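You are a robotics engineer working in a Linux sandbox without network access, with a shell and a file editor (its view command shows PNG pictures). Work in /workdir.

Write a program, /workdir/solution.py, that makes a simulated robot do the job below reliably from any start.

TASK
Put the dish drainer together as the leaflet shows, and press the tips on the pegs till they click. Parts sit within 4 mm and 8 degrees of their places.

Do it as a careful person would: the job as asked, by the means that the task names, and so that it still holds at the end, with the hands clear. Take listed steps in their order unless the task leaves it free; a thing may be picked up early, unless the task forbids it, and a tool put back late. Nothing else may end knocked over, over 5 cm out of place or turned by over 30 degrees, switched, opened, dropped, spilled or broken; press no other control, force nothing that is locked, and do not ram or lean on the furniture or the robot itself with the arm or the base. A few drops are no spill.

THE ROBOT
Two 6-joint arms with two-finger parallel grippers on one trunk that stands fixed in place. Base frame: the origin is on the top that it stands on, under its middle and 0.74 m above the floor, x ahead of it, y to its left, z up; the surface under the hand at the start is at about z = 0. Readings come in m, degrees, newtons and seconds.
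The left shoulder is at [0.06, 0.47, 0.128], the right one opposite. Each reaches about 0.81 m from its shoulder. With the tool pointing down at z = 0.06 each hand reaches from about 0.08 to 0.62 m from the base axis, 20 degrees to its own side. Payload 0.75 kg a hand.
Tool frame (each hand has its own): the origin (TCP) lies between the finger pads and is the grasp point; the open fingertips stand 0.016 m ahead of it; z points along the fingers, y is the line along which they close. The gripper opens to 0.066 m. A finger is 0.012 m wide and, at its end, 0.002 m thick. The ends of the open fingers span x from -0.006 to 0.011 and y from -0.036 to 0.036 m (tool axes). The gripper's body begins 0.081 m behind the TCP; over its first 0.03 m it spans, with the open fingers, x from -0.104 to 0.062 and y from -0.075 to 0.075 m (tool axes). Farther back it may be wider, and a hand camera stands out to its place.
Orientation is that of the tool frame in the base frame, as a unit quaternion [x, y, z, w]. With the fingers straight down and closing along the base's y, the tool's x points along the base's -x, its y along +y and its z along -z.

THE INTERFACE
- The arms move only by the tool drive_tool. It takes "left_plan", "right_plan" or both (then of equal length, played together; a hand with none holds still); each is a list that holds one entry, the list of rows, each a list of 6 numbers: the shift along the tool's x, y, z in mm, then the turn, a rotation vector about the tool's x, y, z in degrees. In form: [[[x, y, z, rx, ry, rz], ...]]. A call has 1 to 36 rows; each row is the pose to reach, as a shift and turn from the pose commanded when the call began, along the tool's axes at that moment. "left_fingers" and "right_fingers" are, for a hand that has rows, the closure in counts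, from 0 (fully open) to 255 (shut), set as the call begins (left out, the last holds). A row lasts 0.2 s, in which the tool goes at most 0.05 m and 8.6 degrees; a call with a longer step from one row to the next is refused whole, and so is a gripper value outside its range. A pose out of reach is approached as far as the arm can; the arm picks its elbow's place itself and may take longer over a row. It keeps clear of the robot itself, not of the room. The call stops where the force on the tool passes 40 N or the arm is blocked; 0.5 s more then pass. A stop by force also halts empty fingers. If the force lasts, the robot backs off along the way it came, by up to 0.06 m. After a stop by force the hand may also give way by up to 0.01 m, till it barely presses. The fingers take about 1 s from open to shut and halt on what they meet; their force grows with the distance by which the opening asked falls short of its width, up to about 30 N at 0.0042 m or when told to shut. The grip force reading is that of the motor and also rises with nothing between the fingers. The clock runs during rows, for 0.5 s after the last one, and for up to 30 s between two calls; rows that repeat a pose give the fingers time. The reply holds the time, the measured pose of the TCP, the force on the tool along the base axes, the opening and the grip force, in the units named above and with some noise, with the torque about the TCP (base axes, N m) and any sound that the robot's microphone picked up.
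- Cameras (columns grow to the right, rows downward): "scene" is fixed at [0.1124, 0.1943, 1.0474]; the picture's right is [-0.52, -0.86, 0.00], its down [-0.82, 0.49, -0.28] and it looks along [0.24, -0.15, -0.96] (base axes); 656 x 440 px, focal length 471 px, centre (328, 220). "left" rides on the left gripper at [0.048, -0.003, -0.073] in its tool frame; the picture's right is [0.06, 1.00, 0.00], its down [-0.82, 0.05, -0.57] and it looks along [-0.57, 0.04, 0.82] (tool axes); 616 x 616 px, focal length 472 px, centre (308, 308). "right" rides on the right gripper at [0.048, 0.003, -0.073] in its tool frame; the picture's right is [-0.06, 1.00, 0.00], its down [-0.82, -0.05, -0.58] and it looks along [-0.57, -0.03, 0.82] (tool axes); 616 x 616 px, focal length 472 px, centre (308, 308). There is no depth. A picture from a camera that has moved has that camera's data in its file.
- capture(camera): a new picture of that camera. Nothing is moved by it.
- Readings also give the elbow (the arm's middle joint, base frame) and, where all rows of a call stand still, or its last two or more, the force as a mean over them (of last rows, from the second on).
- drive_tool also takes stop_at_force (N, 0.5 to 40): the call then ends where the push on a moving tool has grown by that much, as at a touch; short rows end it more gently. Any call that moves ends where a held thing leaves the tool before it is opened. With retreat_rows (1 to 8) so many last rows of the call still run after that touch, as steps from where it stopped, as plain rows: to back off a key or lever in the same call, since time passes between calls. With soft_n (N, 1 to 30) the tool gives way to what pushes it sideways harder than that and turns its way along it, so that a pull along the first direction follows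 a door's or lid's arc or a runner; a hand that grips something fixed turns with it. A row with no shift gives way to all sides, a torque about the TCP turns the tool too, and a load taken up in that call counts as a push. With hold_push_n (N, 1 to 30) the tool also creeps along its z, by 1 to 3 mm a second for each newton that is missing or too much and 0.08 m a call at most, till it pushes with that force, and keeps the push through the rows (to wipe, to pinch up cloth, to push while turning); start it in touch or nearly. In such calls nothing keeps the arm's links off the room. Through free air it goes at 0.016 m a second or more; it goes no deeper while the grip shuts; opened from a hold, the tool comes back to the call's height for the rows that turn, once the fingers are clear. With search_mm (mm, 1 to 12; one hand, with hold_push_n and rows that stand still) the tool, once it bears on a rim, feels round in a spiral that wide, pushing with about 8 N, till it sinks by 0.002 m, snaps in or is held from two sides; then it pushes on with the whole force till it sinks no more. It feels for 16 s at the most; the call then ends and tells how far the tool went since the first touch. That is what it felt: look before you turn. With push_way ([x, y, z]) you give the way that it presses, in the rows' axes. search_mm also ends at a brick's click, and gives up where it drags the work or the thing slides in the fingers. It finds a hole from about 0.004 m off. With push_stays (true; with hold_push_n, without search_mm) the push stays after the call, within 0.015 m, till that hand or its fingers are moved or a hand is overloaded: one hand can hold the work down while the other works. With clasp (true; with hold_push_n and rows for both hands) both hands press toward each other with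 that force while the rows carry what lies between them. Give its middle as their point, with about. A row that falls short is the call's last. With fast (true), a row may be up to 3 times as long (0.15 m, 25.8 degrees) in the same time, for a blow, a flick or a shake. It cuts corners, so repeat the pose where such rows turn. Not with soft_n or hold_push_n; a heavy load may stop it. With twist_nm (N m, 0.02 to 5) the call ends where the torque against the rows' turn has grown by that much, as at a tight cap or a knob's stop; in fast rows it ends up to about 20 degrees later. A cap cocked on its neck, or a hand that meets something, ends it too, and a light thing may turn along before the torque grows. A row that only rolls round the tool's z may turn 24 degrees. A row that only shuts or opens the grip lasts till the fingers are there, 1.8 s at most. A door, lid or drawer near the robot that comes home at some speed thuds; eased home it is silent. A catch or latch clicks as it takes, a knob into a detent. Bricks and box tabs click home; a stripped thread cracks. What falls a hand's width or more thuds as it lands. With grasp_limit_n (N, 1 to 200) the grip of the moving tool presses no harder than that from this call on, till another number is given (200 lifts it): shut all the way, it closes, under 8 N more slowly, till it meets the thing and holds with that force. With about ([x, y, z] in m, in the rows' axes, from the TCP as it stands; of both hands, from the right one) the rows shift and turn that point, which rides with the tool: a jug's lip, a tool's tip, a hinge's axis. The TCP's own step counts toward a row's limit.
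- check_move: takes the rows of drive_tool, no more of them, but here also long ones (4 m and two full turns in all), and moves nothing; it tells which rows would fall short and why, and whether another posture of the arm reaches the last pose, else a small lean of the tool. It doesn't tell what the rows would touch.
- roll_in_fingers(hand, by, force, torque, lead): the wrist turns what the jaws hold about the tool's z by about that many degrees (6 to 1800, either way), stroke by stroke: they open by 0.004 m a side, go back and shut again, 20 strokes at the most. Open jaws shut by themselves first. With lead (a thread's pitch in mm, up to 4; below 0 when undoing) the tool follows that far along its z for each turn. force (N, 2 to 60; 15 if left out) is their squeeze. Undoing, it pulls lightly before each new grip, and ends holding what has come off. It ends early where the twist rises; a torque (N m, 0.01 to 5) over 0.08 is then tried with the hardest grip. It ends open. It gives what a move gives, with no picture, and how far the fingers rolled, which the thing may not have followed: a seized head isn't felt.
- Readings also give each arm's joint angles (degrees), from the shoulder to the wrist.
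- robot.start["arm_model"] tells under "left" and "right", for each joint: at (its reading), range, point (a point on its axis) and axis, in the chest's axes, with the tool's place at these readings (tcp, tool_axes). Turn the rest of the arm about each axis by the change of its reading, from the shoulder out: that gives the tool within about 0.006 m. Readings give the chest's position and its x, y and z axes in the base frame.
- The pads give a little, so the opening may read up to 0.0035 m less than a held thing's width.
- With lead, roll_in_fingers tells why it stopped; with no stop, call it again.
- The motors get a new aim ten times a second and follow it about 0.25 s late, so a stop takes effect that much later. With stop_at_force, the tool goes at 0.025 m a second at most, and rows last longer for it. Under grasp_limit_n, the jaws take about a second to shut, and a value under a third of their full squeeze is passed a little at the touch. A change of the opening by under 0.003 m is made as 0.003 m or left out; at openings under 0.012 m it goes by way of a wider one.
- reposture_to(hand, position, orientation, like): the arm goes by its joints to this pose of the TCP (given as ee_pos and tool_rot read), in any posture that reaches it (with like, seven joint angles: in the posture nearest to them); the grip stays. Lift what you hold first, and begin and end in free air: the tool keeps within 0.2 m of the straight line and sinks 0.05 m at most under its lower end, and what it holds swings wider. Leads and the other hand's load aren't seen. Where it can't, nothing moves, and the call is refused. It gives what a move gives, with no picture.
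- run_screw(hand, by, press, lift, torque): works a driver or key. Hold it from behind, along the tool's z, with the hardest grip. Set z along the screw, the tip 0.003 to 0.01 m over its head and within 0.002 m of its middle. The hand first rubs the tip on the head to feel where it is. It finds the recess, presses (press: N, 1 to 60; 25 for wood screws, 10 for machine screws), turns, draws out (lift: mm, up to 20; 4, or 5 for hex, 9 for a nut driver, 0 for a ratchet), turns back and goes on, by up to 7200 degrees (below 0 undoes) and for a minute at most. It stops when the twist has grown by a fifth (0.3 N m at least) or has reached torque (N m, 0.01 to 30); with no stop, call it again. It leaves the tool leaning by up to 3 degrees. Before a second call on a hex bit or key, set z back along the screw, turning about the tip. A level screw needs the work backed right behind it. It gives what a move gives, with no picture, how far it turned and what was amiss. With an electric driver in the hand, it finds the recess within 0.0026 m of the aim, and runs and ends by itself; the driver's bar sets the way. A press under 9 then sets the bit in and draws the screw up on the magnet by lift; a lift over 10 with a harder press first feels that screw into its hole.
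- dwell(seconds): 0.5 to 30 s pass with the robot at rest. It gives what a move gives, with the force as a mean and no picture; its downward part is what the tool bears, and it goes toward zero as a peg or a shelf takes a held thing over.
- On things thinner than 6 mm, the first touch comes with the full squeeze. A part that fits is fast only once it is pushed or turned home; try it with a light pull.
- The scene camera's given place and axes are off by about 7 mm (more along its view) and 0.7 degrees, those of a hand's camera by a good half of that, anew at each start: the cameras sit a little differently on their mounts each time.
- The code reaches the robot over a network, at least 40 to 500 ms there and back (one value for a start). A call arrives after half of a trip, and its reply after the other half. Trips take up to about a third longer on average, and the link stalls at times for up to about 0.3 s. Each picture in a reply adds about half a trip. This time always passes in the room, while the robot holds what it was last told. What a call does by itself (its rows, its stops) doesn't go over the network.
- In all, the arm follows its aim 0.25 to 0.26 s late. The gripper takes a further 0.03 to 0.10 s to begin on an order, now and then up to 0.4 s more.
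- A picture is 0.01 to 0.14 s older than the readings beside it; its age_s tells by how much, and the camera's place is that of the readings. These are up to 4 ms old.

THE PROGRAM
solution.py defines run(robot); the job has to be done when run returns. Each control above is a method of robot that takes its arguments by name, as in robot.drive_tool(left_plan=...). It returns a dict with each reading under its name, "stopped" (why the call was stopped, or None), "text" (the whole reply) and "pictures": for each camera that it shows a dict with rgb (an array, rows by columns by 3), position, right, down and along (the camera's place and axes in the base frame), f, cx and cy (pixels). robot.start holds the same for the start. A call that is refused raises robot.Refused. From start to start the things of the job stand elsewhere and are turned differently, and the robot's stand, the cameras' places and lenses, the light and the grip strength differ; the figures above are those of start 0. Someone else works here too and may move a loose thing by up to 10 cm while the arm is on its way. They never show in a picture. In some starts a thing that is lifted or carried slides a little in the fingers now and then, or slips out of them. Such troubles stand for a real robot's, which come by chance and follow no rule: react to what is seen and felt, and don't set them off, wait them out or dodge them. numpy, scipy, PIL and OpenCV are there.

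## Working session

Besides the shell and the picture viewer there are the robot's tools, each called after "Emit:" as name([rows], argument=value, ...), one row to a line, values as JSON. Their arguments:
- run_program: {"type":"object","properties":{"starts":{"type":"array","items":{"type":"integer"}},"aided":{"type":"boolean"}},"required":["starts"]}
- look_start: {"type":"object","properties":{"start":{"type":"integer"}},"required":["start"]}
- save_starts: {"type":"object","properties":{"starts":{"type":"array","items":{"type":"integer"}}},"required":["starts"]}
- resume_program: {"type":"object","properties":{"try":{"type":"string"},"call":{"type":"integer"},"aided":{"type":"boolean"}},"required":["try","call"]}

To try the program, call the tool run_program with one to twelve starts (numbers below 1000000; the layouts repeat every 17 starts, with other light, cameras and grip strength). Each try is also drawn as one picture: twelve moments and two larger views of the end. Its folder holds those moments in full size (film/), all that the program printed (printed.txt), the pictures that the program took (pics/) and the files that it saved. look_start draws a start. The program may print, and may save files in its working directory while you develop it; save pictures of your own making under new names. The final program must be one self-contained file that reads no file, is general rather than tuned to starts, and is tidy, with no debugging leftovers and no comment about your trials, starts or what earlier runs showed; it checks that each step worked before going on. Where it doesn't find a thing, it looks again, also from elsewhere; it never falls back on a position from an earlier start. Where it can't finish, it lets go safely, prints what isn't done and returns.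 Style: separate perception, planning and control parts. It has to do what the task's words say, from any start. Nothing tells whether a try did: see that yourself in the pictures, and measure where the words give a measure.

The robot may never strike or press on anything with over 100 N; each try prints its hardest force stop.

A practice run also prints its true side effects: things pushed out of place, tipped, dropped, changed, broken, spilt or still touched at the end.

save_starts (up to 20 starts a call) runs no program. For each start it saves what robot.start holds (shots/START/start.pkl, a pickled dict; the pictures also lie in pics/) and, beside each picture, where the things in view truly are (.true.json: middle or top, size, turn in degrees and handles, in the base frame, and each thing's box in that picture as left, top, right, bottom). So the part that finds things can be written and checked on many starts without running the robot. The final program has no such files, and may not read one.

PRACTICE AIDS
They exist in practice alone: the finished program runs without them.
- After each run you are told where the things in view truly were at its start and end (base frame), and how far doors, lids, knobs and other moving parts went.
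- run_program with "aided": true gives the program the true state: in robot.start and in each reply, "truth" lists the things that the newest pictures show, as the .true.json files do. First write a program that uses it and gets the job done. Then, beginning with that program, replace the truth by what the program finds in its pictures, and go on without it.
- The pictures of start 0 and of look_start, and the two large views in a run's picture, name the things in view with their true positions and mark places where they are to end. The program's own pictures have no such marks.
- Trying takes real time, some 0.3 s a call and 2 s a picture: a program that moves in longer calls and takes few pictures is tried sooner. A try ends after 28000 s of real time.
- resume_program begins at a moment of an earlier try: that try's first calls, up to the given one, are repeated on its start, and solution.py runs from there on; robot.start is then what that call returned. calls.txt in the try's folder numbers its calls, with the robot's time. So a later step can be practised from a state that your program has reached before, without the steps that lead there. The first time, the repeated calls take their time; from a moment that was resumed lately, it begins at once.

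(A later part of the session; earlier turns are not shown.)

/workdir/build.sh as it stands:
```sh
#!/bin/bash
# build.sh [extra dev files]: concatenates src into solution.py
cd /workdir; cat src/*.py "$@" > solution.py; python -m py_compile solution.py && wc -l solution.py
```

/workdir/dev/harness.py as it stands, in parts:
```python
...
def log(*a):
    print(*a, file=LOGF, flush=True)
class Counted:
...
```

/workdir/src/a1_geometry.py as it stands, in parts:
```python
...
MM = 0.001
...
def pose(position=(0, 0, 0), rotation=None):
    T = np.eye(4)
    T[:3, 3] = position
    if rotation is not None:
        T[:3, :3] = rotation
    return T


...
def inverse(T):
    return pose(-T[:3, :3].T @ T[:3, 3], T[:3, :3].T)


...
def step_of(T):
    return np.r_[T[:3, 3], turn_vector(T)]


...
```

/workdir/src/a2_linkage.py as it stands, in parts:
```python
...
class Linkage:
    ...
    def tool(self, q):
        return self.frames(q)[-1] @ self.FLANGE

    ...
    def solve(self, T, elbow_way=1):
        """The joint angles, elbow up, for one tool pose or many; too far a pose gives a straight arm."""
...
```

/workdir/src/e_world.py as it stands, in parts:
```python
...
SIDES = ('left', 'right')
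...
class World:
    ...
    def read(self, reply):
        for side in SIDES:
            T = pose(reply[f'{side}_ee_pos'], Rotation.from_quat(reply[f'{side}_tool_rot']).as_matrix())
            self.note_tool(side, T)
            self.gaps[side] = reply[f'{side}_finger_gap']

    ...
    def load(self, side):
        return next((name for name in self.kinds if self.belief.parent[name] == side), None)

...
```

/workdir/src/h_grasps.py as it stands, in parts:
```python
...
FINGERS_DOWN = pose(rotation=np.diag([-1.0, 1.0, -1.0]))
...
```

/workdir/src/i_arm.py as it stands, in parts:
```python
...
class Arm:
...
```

```bash
cd /workdir; ls runs/009_start0 | head -20; sed -n 1,400p runs/009_start0/log.txt | cut -c1-200 | awk 'NR>130' | head -330
```

```text
calls.txt
film
film.png
log.txt
moves.pkl
pics
printed.txt
s001.png
s002.png
s003.png
s004.png
s005.png
s006.png
s007.png
s008.png
s009.png
s010.png
s011.png
s012.png
s013.png
  down 0 t 293.2 miss [ 0.48  0.76 -0.01] [-0.04 -0.17  0.26] F [1.5, -2.0, 3.5] gap 0.0046 29.9
  down -4 t 294.1 miss [ 0.58  0.76 -0.11] [-0.04 -0.17  0.26] F [5.9, -6.5, 10.0] gap 0.0046 30.0
  open t 296.8 miss [0.59 0.74 2.69] [-0.04 -0.18  0.27] F [0.0, 1.2, 0.0] gap 0.0146 0.0
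     pic 44 right base score 0.46 seen 3921 strain 54.6 [1.59 0.15 0.34] [-0.06  0.16 -0.13]
     pic 44 right low hoop score 0.47 seen 540 strain 0.5 [-0.13  0.42  0.22] [ 0.37 -0.52  0.46]
final hoop 0 [-0.1   0.34  0.22  0.36 -0.52  0.46]
===== cup right lean 0 cost 0.0 call 197
     pic 45 right cup score 0.66 seen 2573 strain 8.6 [-0.16 -0.63  1.72] [-0.22  0.32 -1.06]
     pic 46 right cup score 0.76 seen 2819 strain 0.8 [ 0.23 -0.26  0.16] [-0.01 -0.05  0.06]
  at t 313.4 miss [-1.33  0.58 -0.37] [0.22 0.29 0.1 ] F [1.1, 1.8, 2.8] gap 0.066 0.0
  settled t 313.4 miss [-1.33  0.58 -0.37] [0.22 0.29 0.1 ] F [1.1, 1.8, 2.8] gap 0.066 0.0
  closed t 314.7 miss [-1.93  0.59 -1.26] [0.3  0.42 0.21] F [3.0, -0.3, 4.3] gap 0.0511 30.2
  lifted t 316.1 miss [-1.92  0.61 -1.27] [0.31 0.42 0.21] F [-1.0, 0.3, -5.7] gap 0.0511 29.8
     pic 47 right cup score 0.68 seen 3356 strain 2.0 [ 1.58 -0.12  0.09] [-0.01 -0.04  0.07]
     pic 48 right base score 0.65 seen 656 strain 0.5 [-0.33  0.07  0.01] [ 0.04  0.03 -0.  ]
     pic 48 right cup score 0.73 seen 3372 strain 0.5 [0.28 0.03 0.04] [-0.   -0.03  0.01]
  rel sd [0.11 0.14 0.19]
     pic 49 left base score 0.56 seen 3363 strain 1.4 [ 0.2  -0.16 -0.07] [ 0.04 -0.06  0.02]
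     pic 49 left cup score 0.50 seen 1029 strain 20.6 [-0.31  0.41  0.21] [-0.1  -0.09  0.24]
  rel sd [0.08 0.11 0.09]
     pic 50 left base score 0.55 seen 2513 strain 0.7 [ 0.23  0.11 -0.14] [ 0.02  0.01 -0.04]
     pic 50 left cup score 0.57 seen 1009 strain 9.4 [-0.12  0.3  -0.06] [-0.04 -0.05  0.13]
  rel sd [0.08 0.1  0.08]
  fine t 341.7 miss [2.49 5.23 3.9 ] [ 0.79 -0.38 -0.25] F [0.3, 1.7, 3.0] gap 0.0511 29.5
  fine t 342.6 miss [-0.34 -0.74 -0.6 ] [-0.19  0.02 -0.25] F [5.8, 13.5, -1.2] gap 0.0511 29.7
  fine t 343.6 miss [-1.6   2.18  0.12] [0.59 0.32 0.31] F [2.9, 7.6, -2.6] gap 0.0511 29.5
  fine t 344.6 miss [-0.79 -3.3  -0.31] [-0.8  -0.25 -0.09] F [-2.6, -6.9, -0.4] gap 0.0511 29.6
  fine t 345.5 miss [ 0.27 -0.41 -0.79] [ 0.1   0.23 -0.26] F [-5.2, -8.5, -1.2] gap 0.0511 29.3
  down 9 t 346.9 miss [-1.09  1.15 11.81] [0.3  0.1  0.45] F [0.4, 0.0, 4.7] gap 0.0511 30.0
  down 0 t 348.2 miss [-1.21  1.34 11.5 ] [ 0.58 -0.1   0.44] F [-0.7, -1.9, 16.5] gap 0.0511 30.3
  down -4 t 349.2 miss [-1.03  1.39 11.29] [ 0.76 -0.23  0.43] F [-1.9, -2.9, 20.4] gap 0.0511 29.9
  open t 352.0 miss [-0.7   1.1  11.29] [ 0.7  -0.32  0.53] F [0.5, 0.0, -0.5] gap 0.0601 0.1
     pic 52 left base score 0.54 seen 2396 strain 1.5 [ 0.29 -0.14  0.03] [ 0.04 -0.   -0.08]
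     pic 52 left cup score 0.59 seen 1039 strain 1.8 [1.27 0.33 0.63] [-0.19  0.4   0.12]
final cup [ 1.24  0.32  0.65 -0.19  0.4   0.12]
===== divider right lean 0 cost 0.1 call 234
     pic 53 right peg holder score 0.66 seen 1536 strain 5.3 [ 1.21 -0.2  -1.45] [-0.05  0.17 -0.8 ]
     pic 53 right divider score 0.69 seen 434 strain 0.4 [ 0.02  0.23 -0.1 ] [ 0.09 -0.    0.21]
     pic 54 right peg holder score 0.61 seen 1371 strain 2.5 [-0.71  0.05 -0.42] [-0.    0.    0.06]
     pic 54 right divider score 0.82 seen 403 strain 1.6 [-0.12 -0.05  0.34] [ 0.07 -0.1  -0.07]
  at t 366.8 miss [-0.19 -0.62 -0.06] [ 0.12  0.09 -0.17] F [1.1, 0.8, 4.4] gap 0.0217 0.1
  settled t 366.8 miss [-0.19 -0.62 -0.06] [ 0.12  0.09 -0.17] F [1.1, 0.8, 4.4] gap 0.0217 0.1
  closed t 368.1 miss [-0.2  -0.63 -1.27] [-0.04 -0.07 -0.1 ] F [2.8, 0.3, 4.9] gap 0.0029 29.7
  lifted t 370.1 miss [-0.2  -0.64 -1.27] [-0.04 -0.07 -0.1 ] F [-1.1, -0.1, -6.1] gap 0.0029 30.1
     pic 55 right divider score 0.80 seen 285 strain 2.6 [ 0.2  -0.03  0.01] [ 0.1  -1.06 -0.37]
     pic 56 right base score 0.73 seen 3372 strain 4.4 [ 0.29 -0.28  0.81] [-0.02 -0.    0.14]
     pic 56 right cup score 0.71 seen 1686 strain 5.4 [-0.06 -0.17  0.23] [ 0.19 -0.32  0.48]
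     pic 56 right divider score 0.51 seen 290 strain 0.7 [ 0.3   0.07 -0.23] [ 0.06 -0.2  -0.03]
  rel sd [0.55 0.21 0.56]
     pic 57 left base score 0.59 seen 1518 strain 0.5 [-0.02  0.36  0.22] [ 0.03 -0.02  0.02]
     pic 57 left cup score 0.51 seen 794 strain 0.7 [ 0.   -0.07  0.07] [-0.03  0.06 -0.  ]
     pic 57 left divider score 0.38 seen 843 strain 74.9 [ 4.53 -0.28  0.45] [-0.01 -1.92  0.13]
  rel sd [0.55 0.21 0.56]
     pic 58 left base score 0.54 seen 2609 strain 1.5 [0.21 0.52 0.14] [ 0.06 -0.01 -0.07]
     pic 58 left cup score 0.63 seen 1439 strain 1.3 [-0.03  0.06 -0.03] [-0.05 -0.01 -0.02]
     pic 58 left divider score 0.24 seen 951 strain 48.3 [ 3.12 -0.37 -0.68] [ 0.01 -0.64  0.61]
  rel sd [0.54 0.21 0.56]
  fine t 401.1 miss [-0.48  1.62  0.18] [0.22 0.1  0.19] F [6.6, 14.8, 4.8] gap 0.0029 29.8
  fine t 402.0 miss [ 1.49 -1.73  0.12] [-0.16 -0.32  0.18] F [7.0, 13.7, 5.3] gap 0.0029 30.2
  fine t 403.0 miss [-2.93 -0.16 -1.4 ] [-0.2   0.5  -0.18] F [-5.3, -13.3, -6.2] gap 0.0029 30.2
  fine t 404.0 miss [2.51 0.82 0.34] [-0.03 -0.41  0.3 ] F [-0.7, 0.2, -5.4] gap 0.0029 30.1
  fine t 412.6 miss [ 1.18  1.37 -0.71] [ 0.56  0.17 -0.29] F [-4.4, -9.2, -3.2] gap 0.0029 30.1
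  down 81 t 414.0 miss [ 0.33  0.69 85.4 ] [ 0.12 -0.61  0.16] F [6.0, 12.2, 6.5] gap 0.0029 30.0
  down 0 t 418.9 miss [ 7.8   7.69 22.3 ] [ 2.34 -1.82 -0.25] F [4.2, 4.3, 22.2] gap 0.0029 29.9
  down -4 t 420.1 miss [10.07  9.46 22.07] [ 2.97 -2.05 -0.37] F [5.1, 5.7, 26.0] gap 0.0029 30.1
  open t 423.0 miss [ 4.72  3.44 19.41] [ 1.35 -1.54 -0.14] F [0.7, 1.1, 0.8] gap 0.012 0.0
     pic 60 left base score 0.52 seen 2716 strain 1.3 [0.14 0.42 0.16] [ 0.06 -0.01 -0.06]
     pic 60 left cup score 0.02 seen 1232 strain 0.0 [ 0.01 -0.02  0.01] [-0.01 -0.01  0.  ]
     pic 60 left divider score 0.08 seen 376 strain 1.7 [-0.3   0.21  0.55] [-1.47 -2.05  0.01]
final divider [0. 0. 0. 0. 0. 0.]
===== peg 2 right lean 20 cost 0.3 call 279
     pic 61 right peg holder score 0.62 seen 2223 strain 0.8 [ 1.06 -1.19 -0.12] [ 0.11 -0.02 -0.8 ]
     pic 61 right peg score 0.44 seen 528 strain 2.3 [-0.49 -0.25 -0.22] [-0.43  0.22 -0.  ]
     pic 62 right peg holder score 0.53 seen 1453 strain 2.0 [-0.63 -0.39  0.13] [ 0.04  0.05 -0.01]
     pic 62 right peg score 0.30 seen 751 strain 4.8 [-0.01 -0.14  0.71] [-0.   -0.21 -0.01]
  at t 441.1 miss [0.26 0.56 0.73] [ 0.03  0.01 -0.08] F [1.5, 0.3, 3.3] gap 0.033 0.1
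  settled t 441.1 miss [0.26 0.56 0.73] [ 0.03  0.01 -0.08] F [1.5, 0.3, 3.3] gap 0.033 0.1
  closed t 442.4 miss [0.05 1.45 0.51] [-0.15 -0.17 -0.09] F [1.8, -0.8, 5.3] gap 0.0131 30.0
  lifted t 444.2 miss [0.05 1.45 0.5 ] [-0.15 -0.17 -0.09] F [0.3, -1.0, -5.7] gap 0.0131 30.5
     pic 63 right peg score 0.42 seen 815 strain 2.2 [ 0.13 -0.66  0.28] [-0.5  -0.99  0.36]
     pic 64 right base score 0.61 seen 1944 strain 1.5 [ 0.24  0.58 -0.35] [ 0.04 -0.08 -0.01]
     pic 64 right peg score 0.47 seen 852 strain 1.5 [-0.1   0.31  0.18] [ 0.15 -0.02 -0.01]
  rel sd [0.13 0.21 0.27]
     pic 65 left base score 0.51 seen 4415 strain 5.3 [-0.4  -0.56  0.35] [0.05 0.04 0.  ]
     pic 65 left peg score 0.48 seen 452 strain 0.7 [-0.   -0.    0.15] [0.1  0.02 0.2 ]
  rel sd [0.12 0.16 0.18]
     pic 66 left base score 0.51 seen 4177 strain 1.5 [-0.23 -0.26  0.14] [0.03 0.02 0.03]
     pic 66 left peg score 0.45 seen 531 strain 1.6 [-0.06 -0.02  0.16] [ 0.09 -0.   -0.34]
  rel sd [0.11 0.14 0.14]
  fine t 465.6 miss [1.94 0.22 0.34] [ 0.22 -0.21  0.15] F [0.4, 1.8, 4.2] gap 0.0131 30.2
  fine t 466.5 miss [-1.01 -2.38 -1.88] [-0.59 -0.04  0.17] F [-4.6, -14.6, -3.7] gap 0.0131 29.9
  fine t 467.5 miss [-0.78  0.91  1.37] [ 0.19  0.36 -0.17] F [-1.6, -2.5, -3.3] gap 0.0131 29.9
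  fine t 468.4 miss [ 2.57  1.19 -0.08] [ 0.26 -0.45  0.01] F [7.1, 14.2, 1.8] gap 0.0131 29.9
  fine t 477.1 miss [-0.22 -2.32 -0.68] [-0.03  0.08 -0.24] F [6.3, 14.2, 0.8] gap 0.0131 30.2
  down 15 t 478.5 miss [ 0.31  1.98 18.55] [ 0.25 -0.06  0.16] F [1.0, 0.2, 5.6] gap 0.0131 29.8
  down 0 t 480.1 miss [0.65 1.44 2.06] [ 0.15 -0.15  0.24] F [0.7, 3.0, 3.4] gap 0.0131 30.0
  down -4 t 481.0 miss [ 1.44  2.71 -0.13] [ 0.31 -0.19  0.23] F [1.8, 4.2, 7.6] gap 0.0131 29.9
  open t 483.5 miss [2.11 2.34 0.06] [ 0.27 -0.34  0.21] F [4.3, 9.3, 2.4] gap 0.0231 0.1
     pic 68 left base score 0.50 seen 4086 strain 1.3 [ 0.02 -0.3   0.13] [0.01 0.01 0.01]
     pic 68 left peg score 0.55 seen 441 strain 1.9 [-1.06  0.3  -0.71] [0.97 1.29 0.  ]
final peg 2 [-1.05  0.29 -0.73  0.96  1.28 -0.  ]
===== peg 1 right lean 10 cost 0.1 call 320
     pic 69 right peg holder score 0.56 seen 2658 strain 0.9 [ 1.82 -1.63 -0.01] [ 0.1  -0.04 -0.61]
     pic 69 right peg score 0.46 seen 556 strain 2.8 [-0.08 -0.5  -0.31] [-0.8   0.24  0.  ]
     pic 70 right peg holder score 0.60 seen 969 strain 2.6 [-0.48 -0.51  0.29] [ 0.05  0.08 -0.03]
     pic 70 right peg score 0.36 seen 662 strain 4.9 [ 0.15 -0.16  0.68] [ 0.22 -0.32 -0.01]
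  at t 500.7 miss [-0.72  0.91  0.33] [-0.02 -0.05 -0.22] F [2.1, 0.3, 3.7] gap 0.0328 0.0
  settled t 500.7 miss [-0.72  0.91  0.33] [-0.02 -0.05 -0.22] F [2.1, 0.3, 3.7] gap 0.0328 0.0
  closed t 502.1 miss [-1.02  1.11 -0.56] [ 0.04  0.1  -0.2 ] F [0.3, -1.2, 2.7] gap 0.0131 30.1
  lifted t 504.0 miss [-1.02  1.1  -0.56] [ 0.04  0.1  -0.21] F [-1.7, -0.7, -4.8] gap 0.0131 30.0
     pic 71 right peg score 0.45 seen 791 strain 4.7 [ 3.22 -3.64  0.19] [-1.67 -2.76 -0.29]
     pic 72 right base score 0.57 seen 1580 strain 0.5 [ 0.07  0.19 -0.17] [ 0.01 -0.04  0.02]
     pic 72 right peg score 0.40 seen 791 strain 2.0 [-0.36 -0.29  0.01] [-0.1   0.08 -0.01]
  rel sd [0.16 0.16 0.25]
     pic 73 left base score 0.40 seen 2447 strain 0.2 [ 0.14 -0.1   0.1 ] [-0.   -0.01 -0.01]
     pic 73 left peg score 0.35 seen 493 strain 6.7 [ 0.2   0.27 -0.14] [-0.08  0.03  0.34]
  rel sd [0.15 0.15 0.23]
     pic 74 left base score 0.39 seen 2449 strain 0.5 [0.   0.12 0.12] [ 0.   -0.02  0.03]
     pic 74 left peg score 0.35 seen 530 strain 1.0 [ 0.06  0.11 -0.08] [-0.02  0.    0.19]
  rel sd [0.15 0.15 0.21]
  fine t 520.8 miss [ 1.87  0.67 -0.16] [ 0.4  -0.23 -0.  ] F [2.1, 2.7, 2.4] gap 0.013 29.8
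  fine t 521.7 miss [-1.24 -2.82 -1.22] [-0.64  0.32  0.13] F [-3.5, -13.1, -3.8] gap 0.013 30.2
  fine t 522.7 miss [1.54 2.28 0.84] [ 0.46 -0.33 -0.01] F [5.0, 14.2, 0.6] gap 0.013 29.8
  fine t 523.6 miss [-1.71 -0.49 -0.04] [-0.11  0.14 -0.04] F [0.6, 0.4, 1.8] gap 0.013 30.1
  fine t 532.3 miss [ 0.51 -0.45  0.94] [ 0.04  0.   -0.56] F [1.9, 6.0, -2.4] gap 0.013 29.4
  down 15 t 533.6 miss [-0.86  1.9  18.48] [0.3  0.09 0.27] F [2.1, 4.0, 7.9] gap 0.013 29.9
  down 0 t 535.2 miss [ 1.89  9.45 18.63] [ 2.24 -0.62  0.42] F [3.0, 5.9, 16.6] gap 0.013 29.4
  down -4 t 536.2 miss [ 2.39 10.97 18.66] [ 2.71 -0.72  0.41] F [2.3, 6.0, 17.5] gap 0.013 29.7
  open t 538.6 miss [-0.09  5.87 17.  ] [ 1.79 -0.36  0.52] F [1.6, 3.5, 2.3] gap 0.023 0.0
     pic 76 left base score 0.40 seen 2341 strain 0.4 [-0.26  0.13  0.  ] [-0.    0.01  0.04]
     pic 76 left peg score 0.16 seen 440 strain 1.2 [ 0.02 -0.14  2.36] [-0.16  1.48 -0.01]
final peg 1 [0. 0. 0. 0. 0. 0.]
===== peg 0 right lean 0 cost 0.0 call 362
     pic 77 right peg holder score 0.50 seen 3002 strain 9.5 [ 1.78 -1.4  -0.94] [ 0.19 -0.32  0.67]
     pic 77 right peg score 0.51 seen 654 strain 4.2 [-0.28  0.29  0.25] [-1.35  1.07  0.  ]
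     pic 78 right peg holder score 0.70 seen 1302 strain 5.0 [-0.89 -0.37  0.21] [0.11 0.07 0.1 ]
     pic 78 right peg score 0.28 seen 613 strain 15.7 [-0.09 -0.36  1.11] [ 0.85 -0.77  0.02]
  at t 555.5 miss [-0.52  1.29  0.35] [0.15 0.25 0.13] F [0.1, 1.8, 3.6] gap 0.033 0.0
  settled t 555.5 miss [-0.52  1.29  0.35] [0.15 0.25 0.13] F [0.1, 1.8, 3.6] gap 0.033 0.0
  closed t 556.9 miss [-0.72  1.4   0.16] [0.23 0.39 0.13] F [1.2, 1.7, 5.1] gap 0.0131 30.2
  lifted t 558.7 miss [-0.72  1.4   0.15] [0.24 0.39 0.13] F [-0.9, -0.5, -6.2] gap 0.0131 29.5
     pic 79 right peg score 0.43 seen 699 strain 3.5 [ 1.14 -2.87 -0.53] [-1.3  -1.6   0.02]
     pic 80 right base score 0.62 seen 2024 strain 1.9 [-0.31 -0.58  0.54] [-0.09  0.05  0.05]
     pic 80 right peg score 0.45 seen 697 strain 3.2 [ 0.02 -0.21 -0.03] [0.15 0.15 0.04]
  rel sd [0.15 0.18 0.29]
     pic 81 left base score 0.58 seen 2850 strain 0.3 [ 0.22 -0.05 -0.15] [-0.02 -0.02 -0.02]
     pic 81 left peg score 0.35 seen 342 strain 0.9 [-0.02  0.18 -0.08] [ 0.05  0.02 -0.11]
  rel sd [0.14 0.16 0.24]
     pic 82 left base score 0.54 seen 2352 strain 1.5 [ 0.28 -0.14 -0.44] [-0.02  0.   -0.04]
     pic 82 left peg score 0.35 seen 390 strain 1.2 [-0.03  0.19  0.02] [0.08 0.03 0.13]
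  rel sd [0.14 0.14 0.21]
  fine t 569.3 miss [1.73 0.24 1.18] [ 0.01 -0.51  0.31] F [1.2, 2.2, 4.4] gap 0.0131 30.0
  fine t 570.3 miss [-2.19 -2.16 -4.51] [-0.31  0.48 -0.32] F [-1.9, -1.0, 0.9] gap 0.0131 29.8
  fine t 571.3 miss [ 0.54 -0.88  2.63] [-0.13 -0.07  0.18] F [-8.7, -15.0, -4.7] gap 0.0131 29.8
  fine t 572.3 miss [0.18 3.15 0.46] [0.56 0.03 0.06] F [3.4, 4.1, 4.2] gap 0.0131 30.3
  fine t 581.1 miss [ 1.24 -0.48  1.1 ] [-0.06 -0.29  0.31] F [1.8, 3.3, -2.8] gap 0.013 30.2
  down 15 t 582.4 miss [-0.15  0.85 17.46] [ 0.27  0.19 -0.44] F [0.5, 1.6, 6.3] gap 0.013 29.8
  down 0 t 584.0 miss [0.83 0.36 1.35] [ 0.3   0.08 -0.51] F [1.3, 2.8, 3.6] gap 0.0131 29.7
  down -4 t 585.1 miss [ 1.24  0.46 -1.44] [ 0.3   0.08 -0.52] F [0.8, 4.1, 7.0] gap 0.0131 30.2
  open t 588.0 miss [-0.22 -1.21 -0.52] [-0.02  0.33 -0.29] F [-4.4, -8.7, -2.8] gap 0.0231 0.1
     pic 84 left base score 0.52 seen 2257 strain 0.4 [ 0.12 -0.07 -0.09] [ 0.01  0.   -0.03]
     pic 84 left peg score 0.57 seen 448 strain 1.6 [-0.3  -0.23 -1.78] [0.7  1.94 0.  ]
final peg 0 [-0.3  -0.23 -1.78  0.7   1.93 -0.  ]
===== tip 2 right lean 20 cost 2.4 call 401
     pic 85 right tip score 0.58 seen 283 strain 0.8 [-1.46  1.05 -0.62] [ 0.   -0.01  0.  ]
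     pic 86 right tip score 0.51 seen 380 strain 1.8 [-0.66  0.12 -0.77] [ 0.02  0.01 -0.01]
  at t 606.4 miss [-0.36  0.31 -0.14] [0.09 0.36 0.52] F [-9.0, -2.9, 0.9] gap 0.038 0.0
  settled t 606.4 miss [-0.36  0.31 -0.14] [0.09 0.36 0.52] F [-9.0, -2.9, 0.9] gap 0.038 0.0
  closed t 607.8 miss [0.35 0.72 0.36] [0.07 0.47 0.53] F [-9.3, -3.0, -0.3] gap 0.0166 30.1
  lifted t 608.9 miss [0.35 0.73 0.35] [0.08 0.47 0.52] F [-1.2, -0.1, -5.2] gap 0.0166 30.1
     pic 87 right tip score 0.51 seen 238 strain 12.3 [ 0.1  -3.78 -1.86] [-1.85 -0.24 -0.  ]
     pic 88 right base score 0.65 seen 1977 strain 0.2 [0.16 0.17 0.  ] [ 0.02 -0.02 -0.  ]
     pic 88 right peg score 0.44 seen 498 strain 2.3 [-0.11  0.2   0.86] [-0.73 -0.66 -0.  ]
     pic 88 right tip score 0.58 seen 285 strain 0.8 [-0.24  0.03  0.21] [-0.18  0.33 -0.14]
  rel sd [0.17 0.31 0.35]
     pic 89 left base score 0.47 seen 3791 strain 3.4 [-0.7  -0.48  0.19] [0.01 0.07 0.01]
     pic 89 left peg score 0.61 seen 341 strain 0.1 [-0.02 -0.02  0.04] [0.01 0.01 0.  ]
     pic 89 left tip score 0.06 seen 146 strain 0.0 [-0.02 -0.02 -0.01] [ 0.   -0.02 -0.01]
  rel sd [0.16 0.29 0.34]
     pic 90 left base score 0.47 seen 3293 strain 1.3 [-0.45  0.01  0.3 ] [0.03 0.01 0.06]
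     pic 90 left peg score 0.60 seen 377 strain 0.5 [-0.1   0.03  0.06] [0.07 0.03 0.  ]
     pic 90 left tip score 0.04 seen 161 strain 0.0 [0.01 0.01 0.02] [-0.01 -0.01 -0.01]
  rel sd [0.16 0.28 0.33]
  fine t 630.0 miss [ 0.88 -1.78 -0.65] [-0.03  0.27 -0.04] F [-7.8, -16.4, -4.0] gap 0.0187 29.8
  fine t 631.0 miss [-1.   -0.06  0.24] [-0.    0.02 -0.07] F [-6.2, -15.3, -3.9] gap 0.0187 29.9
  fine t 631.9 miss [1.17 0.42 0.16] [ 0.22 -0.11 -0.08] F [-6.7, -16.2, -5.4] gap 0.0187 30.0
  fine t 632.9 miss [-0.72  0.92  0.66] [-0.08  0.08  0.2 ] F [-6.5, -15.2, -5.7] gap 0.0187 30.1
  fine t 641.5 miss [ 2.89  0.59 -1.33] [ 0.41 -0.09 -0.43] F [5.2, 11.9, 1.2] gap 0.0187 29.7
  down 5 t 642.9 miss [-1.47  0.65  7.12] [-0.15 -0.23  0.11] F [7.3, 16.4, 5.0] gap 0.0187 29.8
      d [-0.01 -0.75  0.86  0.12 -0.69 -0.46] [-0.09, 0.11, -0.06]
  down 0 t 644.2 miss [-0.73  1.73  5.74] [ 0.31 -0.49  0.05] F [5.2, 11.1, 2.2] gap 0.0187 29.6
      d [-0.01 -0.56  1.11  0.19 -0.6  -0.53] [0.05, 0.08, -0.07]
  down -5 t 645.5 miss [-0.25  2.72  5.56] [ 0.81 -0.86  0.17] F [7.1, 14.3, 6.7] gap 0.0187 29.8
      d [-0.05 -0.23  1.32  0.3  -0.53 -0.44] [0.0, 0.13, -0.07]
  down -10 t 646.8 miss [0.32 5.27 5.62] [ 1.68 -1.12  0.13] F [2.9, 6.6, 10.8] gap 0.0187 30.3
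      d [-0.06  1.37  1.64  0.2  -0.2  -0.5 ] [-0.06, 0.01, -0.05]
  down -15 t 648.1 miss [1.31 6.97 5.18] [ 2.45 -1.47  0.24] F [4.0, 10.0, 14.2] gap 0.0187 29.4
      d [-0.03  1.74  1.66  0.16  0.26 -0.35] [-0.01, 0.03, -0.05]
  down -20 t 649.4 miss [2.   8.27 5.11] [ 2.96 -1.81  0.11] F [4.0, 9.8, 16.8] gap 0.0187 29.6
      d [-0.07  2.02  1.98  0.32  0.28 -0.55] [-0.01, 0.08, -0.12]
  down -25 t 650.6 miss [2.31 8.98 5.05] [ 3.52 -2.01  0.06] F [4.4, 9.3, 19.1] gap 0.0187 29.7
      d [-0.06  2.47  1.98  0.29  0.41 -0.59] [-0.04, 0.04, -0.05]
  down -30 t 652.0 miss [ 3.16 10.86  4.92] [ 4.22 -2.25  0.12] F [2.5, 4.0, 18.6] gap 0.0187 30.2
      d [-0.03  2.73  2.25  0.19  0.61 -0.49] [0.08, -0.01, -0.09]
  down -35 t 653.3 miss [ 2.82 10.95 -0.8 ] [ 3.99 -2.13  0.2 ] F [4.3, 8.7, 21.0] gap 0.0187 29.9
      d [-0.05  2.58  2.46  0.16  0.3  -0.43] [-0.16, 0.07, -0.1]
  down -40 t 654.6 miss [ 3.03 12.1  -1.86] [ 4.37 -2.31  0.25] F [3.9, 9.3, 22.9] gap 0.0187 29.8
      d [-0.07  2.8   2.7   0.15  0.25 -0.41] [-0.22, 0.05, -0.05]
  down -45 t 655.9 miss [ 3.54 13.46 -3.12] [ 4.77 -2.47  0.2 ] F [3.9, 8.1, 24.6] gap 0.0187 29.4
      d [-0.08  2.97  3.    0.16  0.22 -0.47] [-0.2, 0.12, -0.06]
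   call 459 drive_tool None ['heard: snap']
  open t 660.9 miss [-3.87  1.69  2.14] [ 0.2  -0.18  0.33] F [2.1, 6.0, 1.9] gap 0.0277 0.0
     pic 103 left base score 0.47 seen 3205 strain 1.2 [-0.37 -0.25  0.13] [0.01 0.02 0.04]
     pic 103 left peg score 0.15 seen 222 strain 0.2 [ 0.04 -0.11 -0.01] [-0.04 -0.02  0.  ]
     pic 103 left tip score 0.34 seen 180 strain 23.1 [ 4.42  0.84 -0.38] [-0.62  3.62 -0.  ]
final tip 2 [ 4.32  0.82 -0.38 -0.59  3.56  0.  ]
===== tip 1 right lean 10 cost 2.0 call 463
     pic 104 right tip score 0.61 seen 245 strain 1.1 [-1.54 -2.39 -0.65] [ 0.02 -0.    0.  ]
     pic 105 right tip score 0.52 seen 384 strain 4.4 [-0.21  1.12 -1.35] [ 0.02  0.01 -0.01]
  at t 679.6 miss [0.59 0.64 0.19] [ 0.17 -0.02 -0.04] F [1.1, 2.4, 2.8] gap 0.0377 0.0
  settled t 679.6 miss [0.59 0.64 0.19] [ 0.17 -0.02 -0.04] F [1.1, 2.4, 2.8] gap 0.0377 0.0
  closed t 681.0 miss [ 0.4   0.73 -0.01] [ 0.21 -0.13 -0.05] F [0.8, 1.9, 6.2] gap 0.0166 30.0
  lifted t 682.1 miss [ 0.4   0.73 -0.02] [ 0.21 -0.13 -0.05] F [0.5, 0.8, -4.6] gap 0.0166 30.3
     pic 106 right tip score 0.43 seen 229 strain 9.4 [ 1.42 -2.13 -1.43] [-2.47 -4.09  0.06]
     pic 107 right base score 0.52 seen 1736 strain 1.1 [-0.34  0.05  0.49] [-0.06  0.03 -0.02]
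     pic 107 right peg score 0.11 seen 635 strain 4.4 [ 0.19 -1.39 -0.72] [ 2.69  1.54 -0.  ]
     pic 107 right tip score 0.49 seen 232 strain 0.4 [ 0.15 -0.09 -0.35] [ 0.22  0.1  -0.02]
  rel sd [4.6  4.6  3.03]
     pic 108 left base score 0.47 seen 1854 strain 0.4 [ 0.23  0.09 -0.13] [ 0.   -0.03  0.  ]
     pic 108 left peg score 0.09 seen 437 strain 4.2 [-1.06 -0.35 -3.66] [ 0.17 -2.45  0.01]
     pic 108 left tip score 0.02 seen 186 strain 0.1 [ 0.07 -0.   -0.07] [ 0.05  0.07 -0.04]
  rel sd [4.62 4.62 3.03]
     pic 109 left base score 0.42 seen 2010 strain 0.2 [-0.03 -0.07 -0.18] [-0.03 -0.01  0.02]
     pic 109 left peg score 0.15 seen 429 strain 2.2 [ 0.07  0.53 -2.47] [ 1.59 -1.52  0.  ]
     pic 109 left tip score 0.02 seen 171 strain 0.0 [ 0.02  0.01 -0.01] [0.   0.01 0.01]
  rel sd [4.63 4.63 3.03]
  fine t 699.8 miss [ 0.12 -0.26 -0.4 ] [-0.06 -0.03  0.05] F [4.3, 18.2, 3.2] gap 0.0166 30.4
  fine t 699.8 miss [ 0.12 -0.26 -0.4 ] [-0.06 -0.03  0.05] F [4.3, 18.2, 3.2] gap 0.0166 30.4
  fine t 699.8 miss [ 0.12 -0.26 -0.4 ] [-0.06 -0.03  0.05] F [4.3, 18.2, 3.2] gap 0.0166 30.4
  fine t 699.8 miss [ 0.12 -0.26 -0.4 ] [-0.06 -0.03  0.05] F [4.3, 18.2, 3.2] gap 0.0166 30.4
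  fine t 699.8 miss [ 0.12 -0.26 -0.4 ] [-0.06 -0.03  0.05] F [4.3, 18.2, 3.2] gap 0.0166 30.4
  down 5 t 701.1 miss [-1.49  0.32  6.21] [-0.1   0.22  0.13] F [5.2, 17.5, 2.5] gap 0.0166 29.8
      d [ 0.18 -0.82  0.81  0.01 -0.68  0.38] [-0.17, -0.03, 0.1]
  down 0 t 702.4 miss [-1.21  0.65  1.52] [0.   0.28 0.12] F [4.9, 17.1, 2.9] gap 0.0166 29.6
      d [ 0.23 -0.84  0.9  -0.09 -0.68  0.42] [-0.16, 0.01, 0.13]
  down -5 t 703.7 miss [-1.48  0.46 -2.9 ] [ 0.07  0.19 -0.  ] F [4.6, 16.2, 2.2] gap 0.0166 30.8
      d [ 0.18 -0.67  0.72  0.   -0.58  0.24] [-0.13, -0.02, 0.11]
  down -10 t 705.0 miss [ -1.87  -0.06 -10.4 ] [-0.19  0.16 -0.04] F [2.0, 5.2, 4.5] gap 0.0166 29.9
      d [ 0.11  0.6   0.41  0.11 -0.42  0.13] [-0.06, 0.1, 0.09]
  down -15 t 706.2 miss [ -1.72   0.15 -13.8 ] [-0.12  0.07 -0.06] F [1.6, 4.3, 4.3] gap 0.0166 30.1
      d [ 0.08  0.63  0.64  0.19 -0.61  0.1 ] [-0.1, 0.08, 0.07]
  down -20 t 707.5 miss [ -1.72  -0.06 -19.6 ] [-0.12  0.07 -0.08] F [2.2, 4.8, 3.4] gap 0.0166 30.0
      d [ 0.09  0.68  0.41  0.19 -0.42  0.07] [-0.07, 0.09, 0.08]
  down -25 t 708.8 miss [ -1.31   0.27 -24.11] [-0.01 -0.13  0.15] F [0.7, 3.0, 3.2] gap 0.0166 29.7
      d [ 0.06  0.76  0.35 -0.06 -0.26  0.25] [-0.04, 0.11, 0.05]
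  down -30 t 710.1 miss [ -1.09   0.72 -28.11] [ 0.15 -0.17  0.14] F [1.5, 1.9, 3.1] gap 0.0166 29.7
      d [ 0.08  0.81  0.44 -0.07 -0.25  0.25] [-0.08, 0.1, 0.08]
  down -35 t 711.4 miss [ -1.08   0.82 -33.11] [ 0.15 -0.17  0.03] F [1.6, 2.0, 3.5] gap 0.0166 30.1
      d [ 0.07  0.79  0.47 -0.06 -0.26  0.13] [-0.09, 0.1, 0.09]
  down -40 t 712.7 miss [ -1.17   1.11 -37.8 ] [ 0.14 -0.17  0.11] F [0.6, 2.1, 3.3] gap 0.0166 29.5
      d [ 0.05  0.74  0.62 -0.07 -0.36  0.2 ] [-0.12, 0.11, 0.07]
  down -45 t 714.0 miss [ -1.34   0.55 -44.3 ] [ 0.05 -0.23 -0.02] F [1.3, 3.8, 3.8] gap 0.0166 30.3
      d [ 0.01  0.77  0.29  0.04 -0.14 -0.  ] [-0.12, 0.09, 0.07]
   call 507 drive_tool None ['heard: thud']
  open t 718.7 miss [-3.58 -1.11  0.49] [-0.11  0.2   0.57] F [1.8, 3.6, -2.1] gap 0.0276 0.0
     pic 122 left base score 0.41 seen 2014 strain 0.6 [-0.02  0.23  0.25] [ 0.02 -0.01  0.03]
     pic 122 left peg score 0.18 seen 307 strain 0.9 [-0.35 -0.2  -2.29] [-0.59 -0.32 -0.  ]
     pic 122 left tip score 0.08 seen 188 strain 2.0 [-1.58 -3.93 -3.95] [ 2.25 -0.84  0.  ]
final tip 1 [0. 0. 0. 0. 0. 0.]
===== tip 0 right lean 0 cost 1.7 call 510
```

View /workdir/start0/pics/000_scene.png

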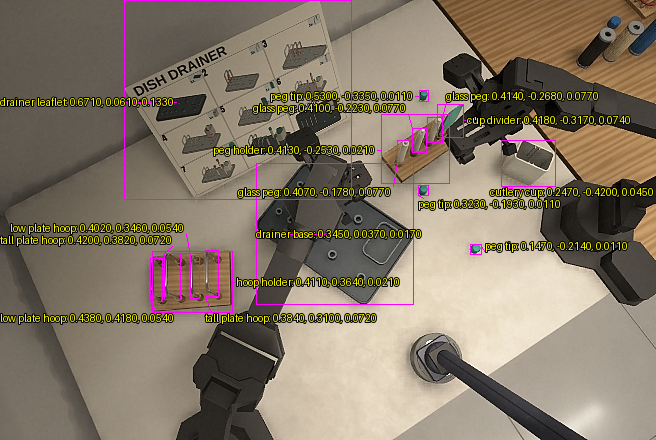

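```bash
cd /workdir/dev; cat > g1.py <<'E'
import pickle, numpy as np
np.set_printoptions(precision=2, suppress=True, linewidth=220, floatmode='fixed', sign=' ')
M=pickle.load(open('../runs/009_start0/moves.pkl','rb'))
print(len(M))
n=0
for side,free,rows,q0,qt,qr,w0,w1 in M:
    if rows==1 and free:
        n+=1
        if n<75: print(side[0],'want',np.degrees(qt-q0),'got',np.degrees(qr-q0),'way0',w0.astype(int))
E
python g1.py
```

```text
359
l want [ 0.00 -0.06  0.06  0.17  0.46 -0.11] got [ 0.06  0.06 -0.10  0.20  1.11 -0.08] way0 [ 1 -1  1 -1 -1  1]
l want [-0.06 -0.13  0.16  0.00 -0.65  0.00] got [-0.16 -0.17  0.12  0.29 -0.88 -0.47] way0 [ 1 -1  1  1  1 -1]
l want [ 0.10  0.04  0.04 -0.32  0.23  0.43] got [-0.01  0.23 -0.08 -0.30  0.88  0.47] way0 [-1 -1  1  1 -1 -1]
l want [ 0.11 -0.19  0.12  0.00 -0.65  0.00] got [ 0.22 -0.62  0.59 -0.30 -1.47  0.54] way0 [ 1  1  1 -1  1  1]
l want [-0.11  0.44 -0.47  0.28  0.82 -0.58] got [-0.01  0.61 -1.03  0.70  1.63 -0.80] way0 [ 1 -1  1 -1 -1  1]
l want [-0.10 -0.17  0.56 -0.41 -0.81  0.22] got [-0.00 -0.04  0.33 -0.86 -0.98  0.42] way0 [-1  1 -1  1  1 -1]
l want [-0.10 -0.14  0.23  0.44  0.17 -0.20] got [-0.02  0.01  0.12  0.42  0.28 -0.11] way0 [-1 -1  1 -1 -1  1]
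l want [-0.08 -0.15  0.11  0.00 -0.11  0.00] got [-0.19 -0.40  0.65  0.21 -0.72 -0.23] way0 [-1 -1  1  1  1 -1]
l want [ 0.11  0.25 -0.54 -0.18  0.60  0.00] got [ 0.00  0.12 -0.83 -0.06  1.26 -0.27] way0 [-1 -1  1  1 -1 -1]
l want [ 0.11  0.13  0.29 -0.12 -0.66  0.42] got [ 0.01  0.01  0.48 -0.21 -1.05  0.75] way0 [ 1  1 -1 -1  1 -1]
l want [ 0.10  0.13 -0.19  0.09  0.39 -0.33] got [ 0.02  0.22 -0.11  0.29  0.51 -0.40] way0 [ 1  1  1 -1 -1  1]
l want [ 0.08 -0.09 -0.08 -0.21 -0.11  0.00] got [ 0.18 -0.09 -0.40 -0.60 -0.08 -0.44] way0 [ 1  1 -1  1  1 -1]
l want [-0.22 -0.41  0.27 -0.26 -0.29  0.00] got [-0.20 -0.59  0.26 -0.48 -0.25 -0.13] way0 [-1  1  1  1 -1 -1]
l want [ 0.24 -1.09  1.83 -0.76 -1.41  0.00] got [ 0.27 -1.23  2.09 -0.70 -1.67  0.49] way0 [ 1 -1  1 -1 -1  1]
l want [-0.17  0.04  0.02  0.00 -0.12  0.50] got [-0.20  0.17  0.11  0.20 -0.31  0.81] way0 [-1  1  1  1 -1 -1]
l want [ 0.03 -0.13 -0.09 -0.20  0.19 -0.31] got [-0.03  0.05 -0.69 -0.59  0.83 -0.48] way0 [-1  1  1  1 -1  1]
l want [ 0.06 -0.17  0.60  0.40 -0.65  0.17] got [ 0.06 -0.01 -0.03  0.58 -0.52  0.15] way0 [ 1 -1 -1 -1  1 -1]
l want [ 0.00 -0.16  0.63 -0.18 -0.12  0.00] got [ 0.09 -0.33  1.27 -0.45 -0.65  0.37] way0 [ 1 -1  1  1 -1  1]
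l want [-0.10  0.16 -0.64  0.26  0.53 -0.35] got [-0.04  0.03 -0.56  0.48  0.70 -0.72] way0 [ 1 -1  1 -1 -1  1]
l want [-0.06  0.13 -0.08 -0.22 -0.16  0.37] got [-0.10  0.55 -0.79 -0.38 -0.28  0.50] way0 [-1  1 -1  1  1 -1]
l want [ 0.04 -0.42  0.71  0.16  0.12  0.00] got [ 0.04 -0.33  0.85  0.15  0.35  0.30] way0 [-1  1 -1 -1 -1  1]
l want [ 0.00 -0.09 -0.14  0.00 -0.23 -0.43] got [ 0.02 -0.31  0.17  0.15 -0.45 -0.49] way0 [ 1 -1  1  1  1  1]
l want [ 0.00  0.22 -0.31 -0.13  0.22  0.00] got [-0.05 -0.05  0.01 -0.02  0.35 -0.54] way0 [ 1 -1 -1  1 -1 -1]
l want [ 0.03  0.26 -0.33 -0.11 -0.13  0.60] got [ 0.00  0.25 -0.23 -0.43 -0.51  0.95] way0 [ 1  1 -1 -1  1 -1]
l want [ 0.03  0.00 -0.09  0.32  0.39 -0.35] got [-0.00  0.09 -0.32  0.87  0.83 -0.85] way0 [ 1  1 -1 -1 -1  1]
l want [ 0.03 -0.07  0.22 -0.55 -0.44  0.50] got [ 0.08 -0.04  0.30 -1.17 -0.65  1.19] way0 [ 1  1 -1  1  1 -1]
l want [ 0.74 -0.86  1.78 -0.33 -1.34  0.00] got [ 1.26 -0.25  1.53 -0.08 -1.18  0.05] way0 [-1  1 -1 -1  1  1]
l want [-0.52 -0.61  0.25 -0.25  0.00 -0.58] got [-0.43 -0.65  0.28 -0.41 -0.03 -0.96] way0 [ 1 -1  1 -1 -1  1]
l want [-0.08  0.33 -0.57 -0.27  0.33  0.00] got [-0.04  0.36 -0.76 -0.65  0.77 -0.04] way0 [-1 -1  1  1 -1 -1]
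l want [-0.04 -0.04  0.20  0.38 -0.43  0.00] got [ 0.01 -0.14  0.75  0.59 -1.11 -0.04] way0 [-1  1 -1 -1  1 -1]
l want [-0.05  0.11 -0.55 -0.22  0.68  0.00] got [-0.18  0.06 -0.20 -0.05  0.91 -0.17] way0 [-1 -1  1  1 -1 -1]
l want [ 0.13  0.05 -0.35 -0.17 -0.23  0.21] got [-0.01  0.26 -1.23 -0.18  0.11  0.62] way0 [-1  1 -1 -1  1 -1]
l want [ 0.14 -0.21  0.89  0.00 -0.34 -0.41] got [ 0.24 -0.31  1.27 -0.28 -0.81 -0.57] way0 [ 1  1 -1 -1 -1  1]
l want [-0.10  0.10 -0.39  0.29  0.47  0.17] got [-0.01 -0.08  0.05  0.65  0.51  0.40] way0 [ 1 -1  1 -1 -1 -1]
l want [-0.09  0.18 -0.44 -0.36  0.00 -0.24] got [-0.14  0.41 -1.02 -0.79  0.47 -0.56] way0 [-1  1 -1  1  1  1]
l want [ 0.06 -0.23  0.58  0.44 -0.51  0.33] got [ 0.02 -0.15  0.47  0.94 -0.82  0.26] way0 [-1  1 -1 -1  1 -1]
l want [ 0.04 -0.08  0.11 -0.51  0.31  0.00] got [ 0.06 -0.23  0.28 -0.93  0.66  0.28] way0 [ 1 -1  1  1 -1  1]
l want [ 0.00  0.15 -0.17  0.42 -0.35 -0.21] got [ 0.04  0.16 -0.23  0.42 -0.62 -0.14] way0 [ 1 -1  1 -1  1  1]
l want [-0.06  0.00  0.07  0.00  0.28  0.00] got [-0.04  0.06  0.20  0.21  0.46 -0.14] way0 [ 1  1 -1  1 -1 -1]
l want [ 0.00 -0.07 -0.14 -0.21 -0.18  0.00] got [-0.13 -0.04 -0.11 -0.21 -0.52 -0.31] way0 [-1  1  1  1  1 -1]
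l want [ 0.19 -0.30  0.32  0.00 -0.22  0.47] got [ 0.06 -0.53  0.39 -0.14 -0.18  0.70] way0 [-1  1  1 -1 -1 -1]
l want [ 0.13  0.23 -0.07  0.14  0.00  0.00] got [ 0.22  0.47 -0.08  0.30  0.04  0.22] way0 [ 1 -1  1 -1 -1  1]
l want [ 0.46 -1.19  2.57 -1.35 -1.67  0.00] got [ 0.99 -0.82  2.68 -1.72 -1.78 -0.03] way0 [-1  1 -1  1  1 -1]
l want [-0.53 -0.36  0.00  0.38  0.00  0.00] got [-0.57 -0.77  0.65  0.59 -0.52  0.04] way0 [ 1 -1  1 -1 -1 -1]
l want [-0.02 -0.12  0.41  0.09 -0.44 -0.38] got [-0.08 -0.01  0.23  0.36 -0.58 -0.66] way0 [-1  1  1  1 -1  1]
l want [ 0.06 -0.11  0.17 -0.27  0.14  0.27] got [-0.05  0.06 -0.02 -0.81  0.52  0.53] way0 [-1 -1  1  1 -1 -1]
l want [ 0.11 -0.17  0.20  0.54 -0.38 -0.26] got [ 0.10 -0.29  0.78  1.03 -0.96 -0.49] way0 [ 1 -1  1 -1  1  1]
l want [ 0.00  0.13 -0.59 -0.49  0.58  0.23] got [ 0.11  0.01 -0.23 -0.98  0.58  0.40] way0 [ 1 -1  1  1 -1 -1]
l want [-0.10  0.11 -0.36  0.50  0.00 -0.16] got [-0.03  0.03 -0.56  0.65  0.41 -0.15] way0 [ 1  1 -1 -1  1  1]
l want [-0.08  0.09  0.20 -0.16 -0.41  0.00] got [-0.12  0.56 -0.20 -0.47 -0.41 -0.11] way0 [-1  1 -1  1  1 -1]
l want [ 0.05 -0.47  0.40  0.32  0.00  0.00] got [-0.04 -0.82  0.67  0.90 -0.61 -0.22] way0 [-1  1  1 -1 -1 -1]
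l want [ 0.09  0.36 -0.28 -0.58  0.61  0.31] got [ 0.08  0.41 -0.58 -0.83  1.45  0.76] way0 [ 1 -1  1  1 -1 -1]
l want [ 0.00 -0.05  0.31  0.25 -0.84 -0.45] got [ 0.04  0.04  0.21  0.50 -1.29 -0.63] way0 [ 1  1 -1 -1  1  1]
l want [-0.04 -0.09  0.09 -0.25  0.45  0.18] got [ 0.01 -0.11  0.19 -0.46  0.85  0.43] way0 [ 1 -1  1  1 -1 -1]
l want [-0.04  0.00 -0.10  0.21 -0.40 -0.25] got [-0.04 -0.11 -0.01  0.35 -0.85 -0.46] way0 [-1 -1  1 -1  1  1]
l want [ 0.00  0.13 -0.09 -0.14  0.45  0.21] got [-0.02  0.06 -0.16 -0.15  0.53  0.40] way0 [-1 -1 -1  1 -1 -1]
r want [ 0.17 -0.96  0.09 -0.14  0.00  0.00] got [ 0.13 -1.72  0.14 -0.39 -0.14 -0.07] way0 [ 1  1  1  1 -1  1]
r want [ 0.00  0.76  0.00  0.25  0.00  0.00] got [ 0.16  1.35  0.05  0.14 -0.01  0.24] way0 [ 1 -1  1 -1 -1  1]
r want [-0.53 -0.53  0.00  1.11 -0.54  0.00] got [-0.87 -0.19 -0.05  1.08 -0.29 -0.21] way0 [ 1  1  1 -1 -1 -1]
r want [ 0.34 -0.34  0.00  0.00 -0.25  0.00] got [ 0.42 -0.21  0.04 -0.03 -0.05  0.01] way0 [-1 -1  1  1 -1 -1]
r want [ 0.00 -0.16  1.02  0.00  0.00 -0.24] got [ 0.03 -0.12  1.07 -0.06  0.10  0.06] way0 [-1  1  1 -1 -1  1]
r want [-0.03 -0.04 -0.05  0.06 -0.09 -0.30] got [-0.06 -0.18  0.14  0.61 -0.54 -0.75] way0 [-1 -1  1 -1 -1 -1]
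r want [ 0.03  0.14 -0.20 -0.55  0.45  0.45] got [ 0.28  0.09 -0.04 -1.12  0.96  0.89] way0 [-1 -1 -1  1 -1 -1]
r want [-0.25  0.05 -0.15  0.57 -0.51 -0.44] got [-0.45  0.03  0.02  0.83 -0.67 -0.43] way0 [ 1  1 -1 -1  1  1]
r want [-0.57  0.00  0.75  0.84 -0.52  0.00] got [-0.95  0.14  0.87  0.88 -0.84  0.05] way0 [ 1  1 -1  1  1  1]
r want [ 0.39 -0.18 -0.12  0.00  0.32  0.00] got [ 0.45  0.14 -0.35  0.15  1.18 -0.02] way0 [-1  1  1  1 -1  1]
r want [ 0.00 -0.32  0.23  0.00 -0.86  0.00] got [-0.01 -0.53  0.15  0.06 -1.27 -0.10] way0 [ 1 -1 -1  1  1  1]
r want [ 0.00  0.22  0.00 -0.25  0.41  0.00] got [ 0.01  0.33 -0.10 -0.58  0.77  0.02] way0 [ 1 -1  1  1 -1  1]
r want [ 0.00 -0.11  0.21 -0.19  0.06  0.15] got [-0.03 -0.33  0.53 -0.55 -0.04 -0.09] way0 [-1 -1  1  1 -1 -1]
r want [ 0.02  0.21 -0.32  0.36  0.10  0.24] got [ 0.10  0.36 -0.28  0.72  0.32  0.54] way0 [-1 -1  1 -1  1  1]
r want [-0.08 -0.14 -0.04 -0.36 -0.22 -0.30] got [-0.06  0.12 -0.52 -0.74 -0.16 -0.63] way0 [ 1  1 -1  1  1  1]
r want [-0.02 -0.26  0.48  0.38 -0.06  0.33] got [-0.09 -0.55  0.38  0.75 -0.27  0.48] way0 [-1 -1 -1 -1 -1 -1]
r want [ 0.07  0.28  0.10 -0.37  0.21 -0.15] got [ 0.09  0.32  0.39 -0.56  0.43 -0.56] way0 [-1 -1  1  1 -1  1]
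r want [ 0.00 -0.04 -0.29  0.19 -0.22  0.41] got [ 0.08 -0.00 -0.54  0.45 -0.25  0.71] way0 [ 1  1  1 -1  1 -1]
```

```bash
cd /workdir; cat > dev/e4.py <<'E'
def run(robot):
    robot = Counted(robot); w = World(robot); D = []
    tick = 2 * np.pi / 4096
    A = {s: Arm(robot, w, s) for s in SIDES}
    def absolute(s, q):
        T = A[s].linkage.tool(q)
        r = robot.reposture_to(hand=s, position=T[:3, 3].tolist(), orientation=Rotation.from_matrix(T[:3, :3]).as_quat().tolist())
        w.read(r); A[s].aim = q.copy(); log(r['text'])
    def both(tag, paths):
        plans = {}
        for s in SIDES:
            back = inverse(A[s].linkage.tool(A[s].aim))
            steps = np.array([step_of(back @ A[s].linkage.tool(Q[s] + d)) for d in paths])
            plans[s + '_plan'] = [np.c_[steps[:, :3] / MM, np.degrees(steps[:, 3:])].round(5).tolist()]
            A[s].aim = Q[s] + paths[-1]
        r = robot.drive_tool(**plans); w.read(r)
        for s in SIDES: D.append((tag, s, Q[s], np.array(paths), w.belief.angles[s].copy(), r[s + '_joint angles'], r[s + '_force'], r[s + '_ft_torque'], r['t']))
    Q = {'left': A['left'].linkage.solve(pose((.33, .2, .2)) @ FINGERS_DOWN), 'right': A['right'].linkage.solve(pose((.42, -.1, .24)) @ FINGERS_DOWN)}
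    try:
        for s in SIDES: absolute(s, Q[s])
        one = np.array([1, -1, 1, 1, -1, 1.])
        both('z', [0 * one] * 2)
        for k in list(range(1, 25)) + list(range(24, -24, -1)): both('ramp', [k * tick * one])
        for k in range(4): both('creep', [-23 * tick * one] * 10)
        d = np.radians(1)
        for k in range(12): both('one', [2 * d * one] * 2 + [k * tick * one / 2] * 2)
        for k in range(12): both('oneb', [-2 * d * one] * 2 + [k * tick * one / 2] * 2)
        for k in range(12): both('slow', [(k * tick / 2 + a * d) * one for a in (2, 2, 1.5, 1, .5, 0, 0)])
        for k in range(12): both('slowb', [(k * tick / 2 - a * d) * one for a in (2, 2, 1.5, 1, .5, 0, 0)])
        amp = np.array([.4, .9, .6, .35, .4, .4]) * d
        for k in range(12): both('dither', [k * tick / 2 * one + a * amp for a in (2.5, -2.2, 1.9, -1.6, 1.3, -1.1, .9, -.7, .5, -.3, 0, 0)])
        rng = np.random.default_rng(0); c = np.zeros(6)
        for k in range(80): c = .5 * c + rng.normal(0, 1, 6) * amp * 1.3; both('rand', [c, c])
    finally:
        pickle.dump(D, open('d.pkl', 'wb'))
E
./build.sh dev/harness.py dev/e4.py
```

```text
1486 solution.py
```

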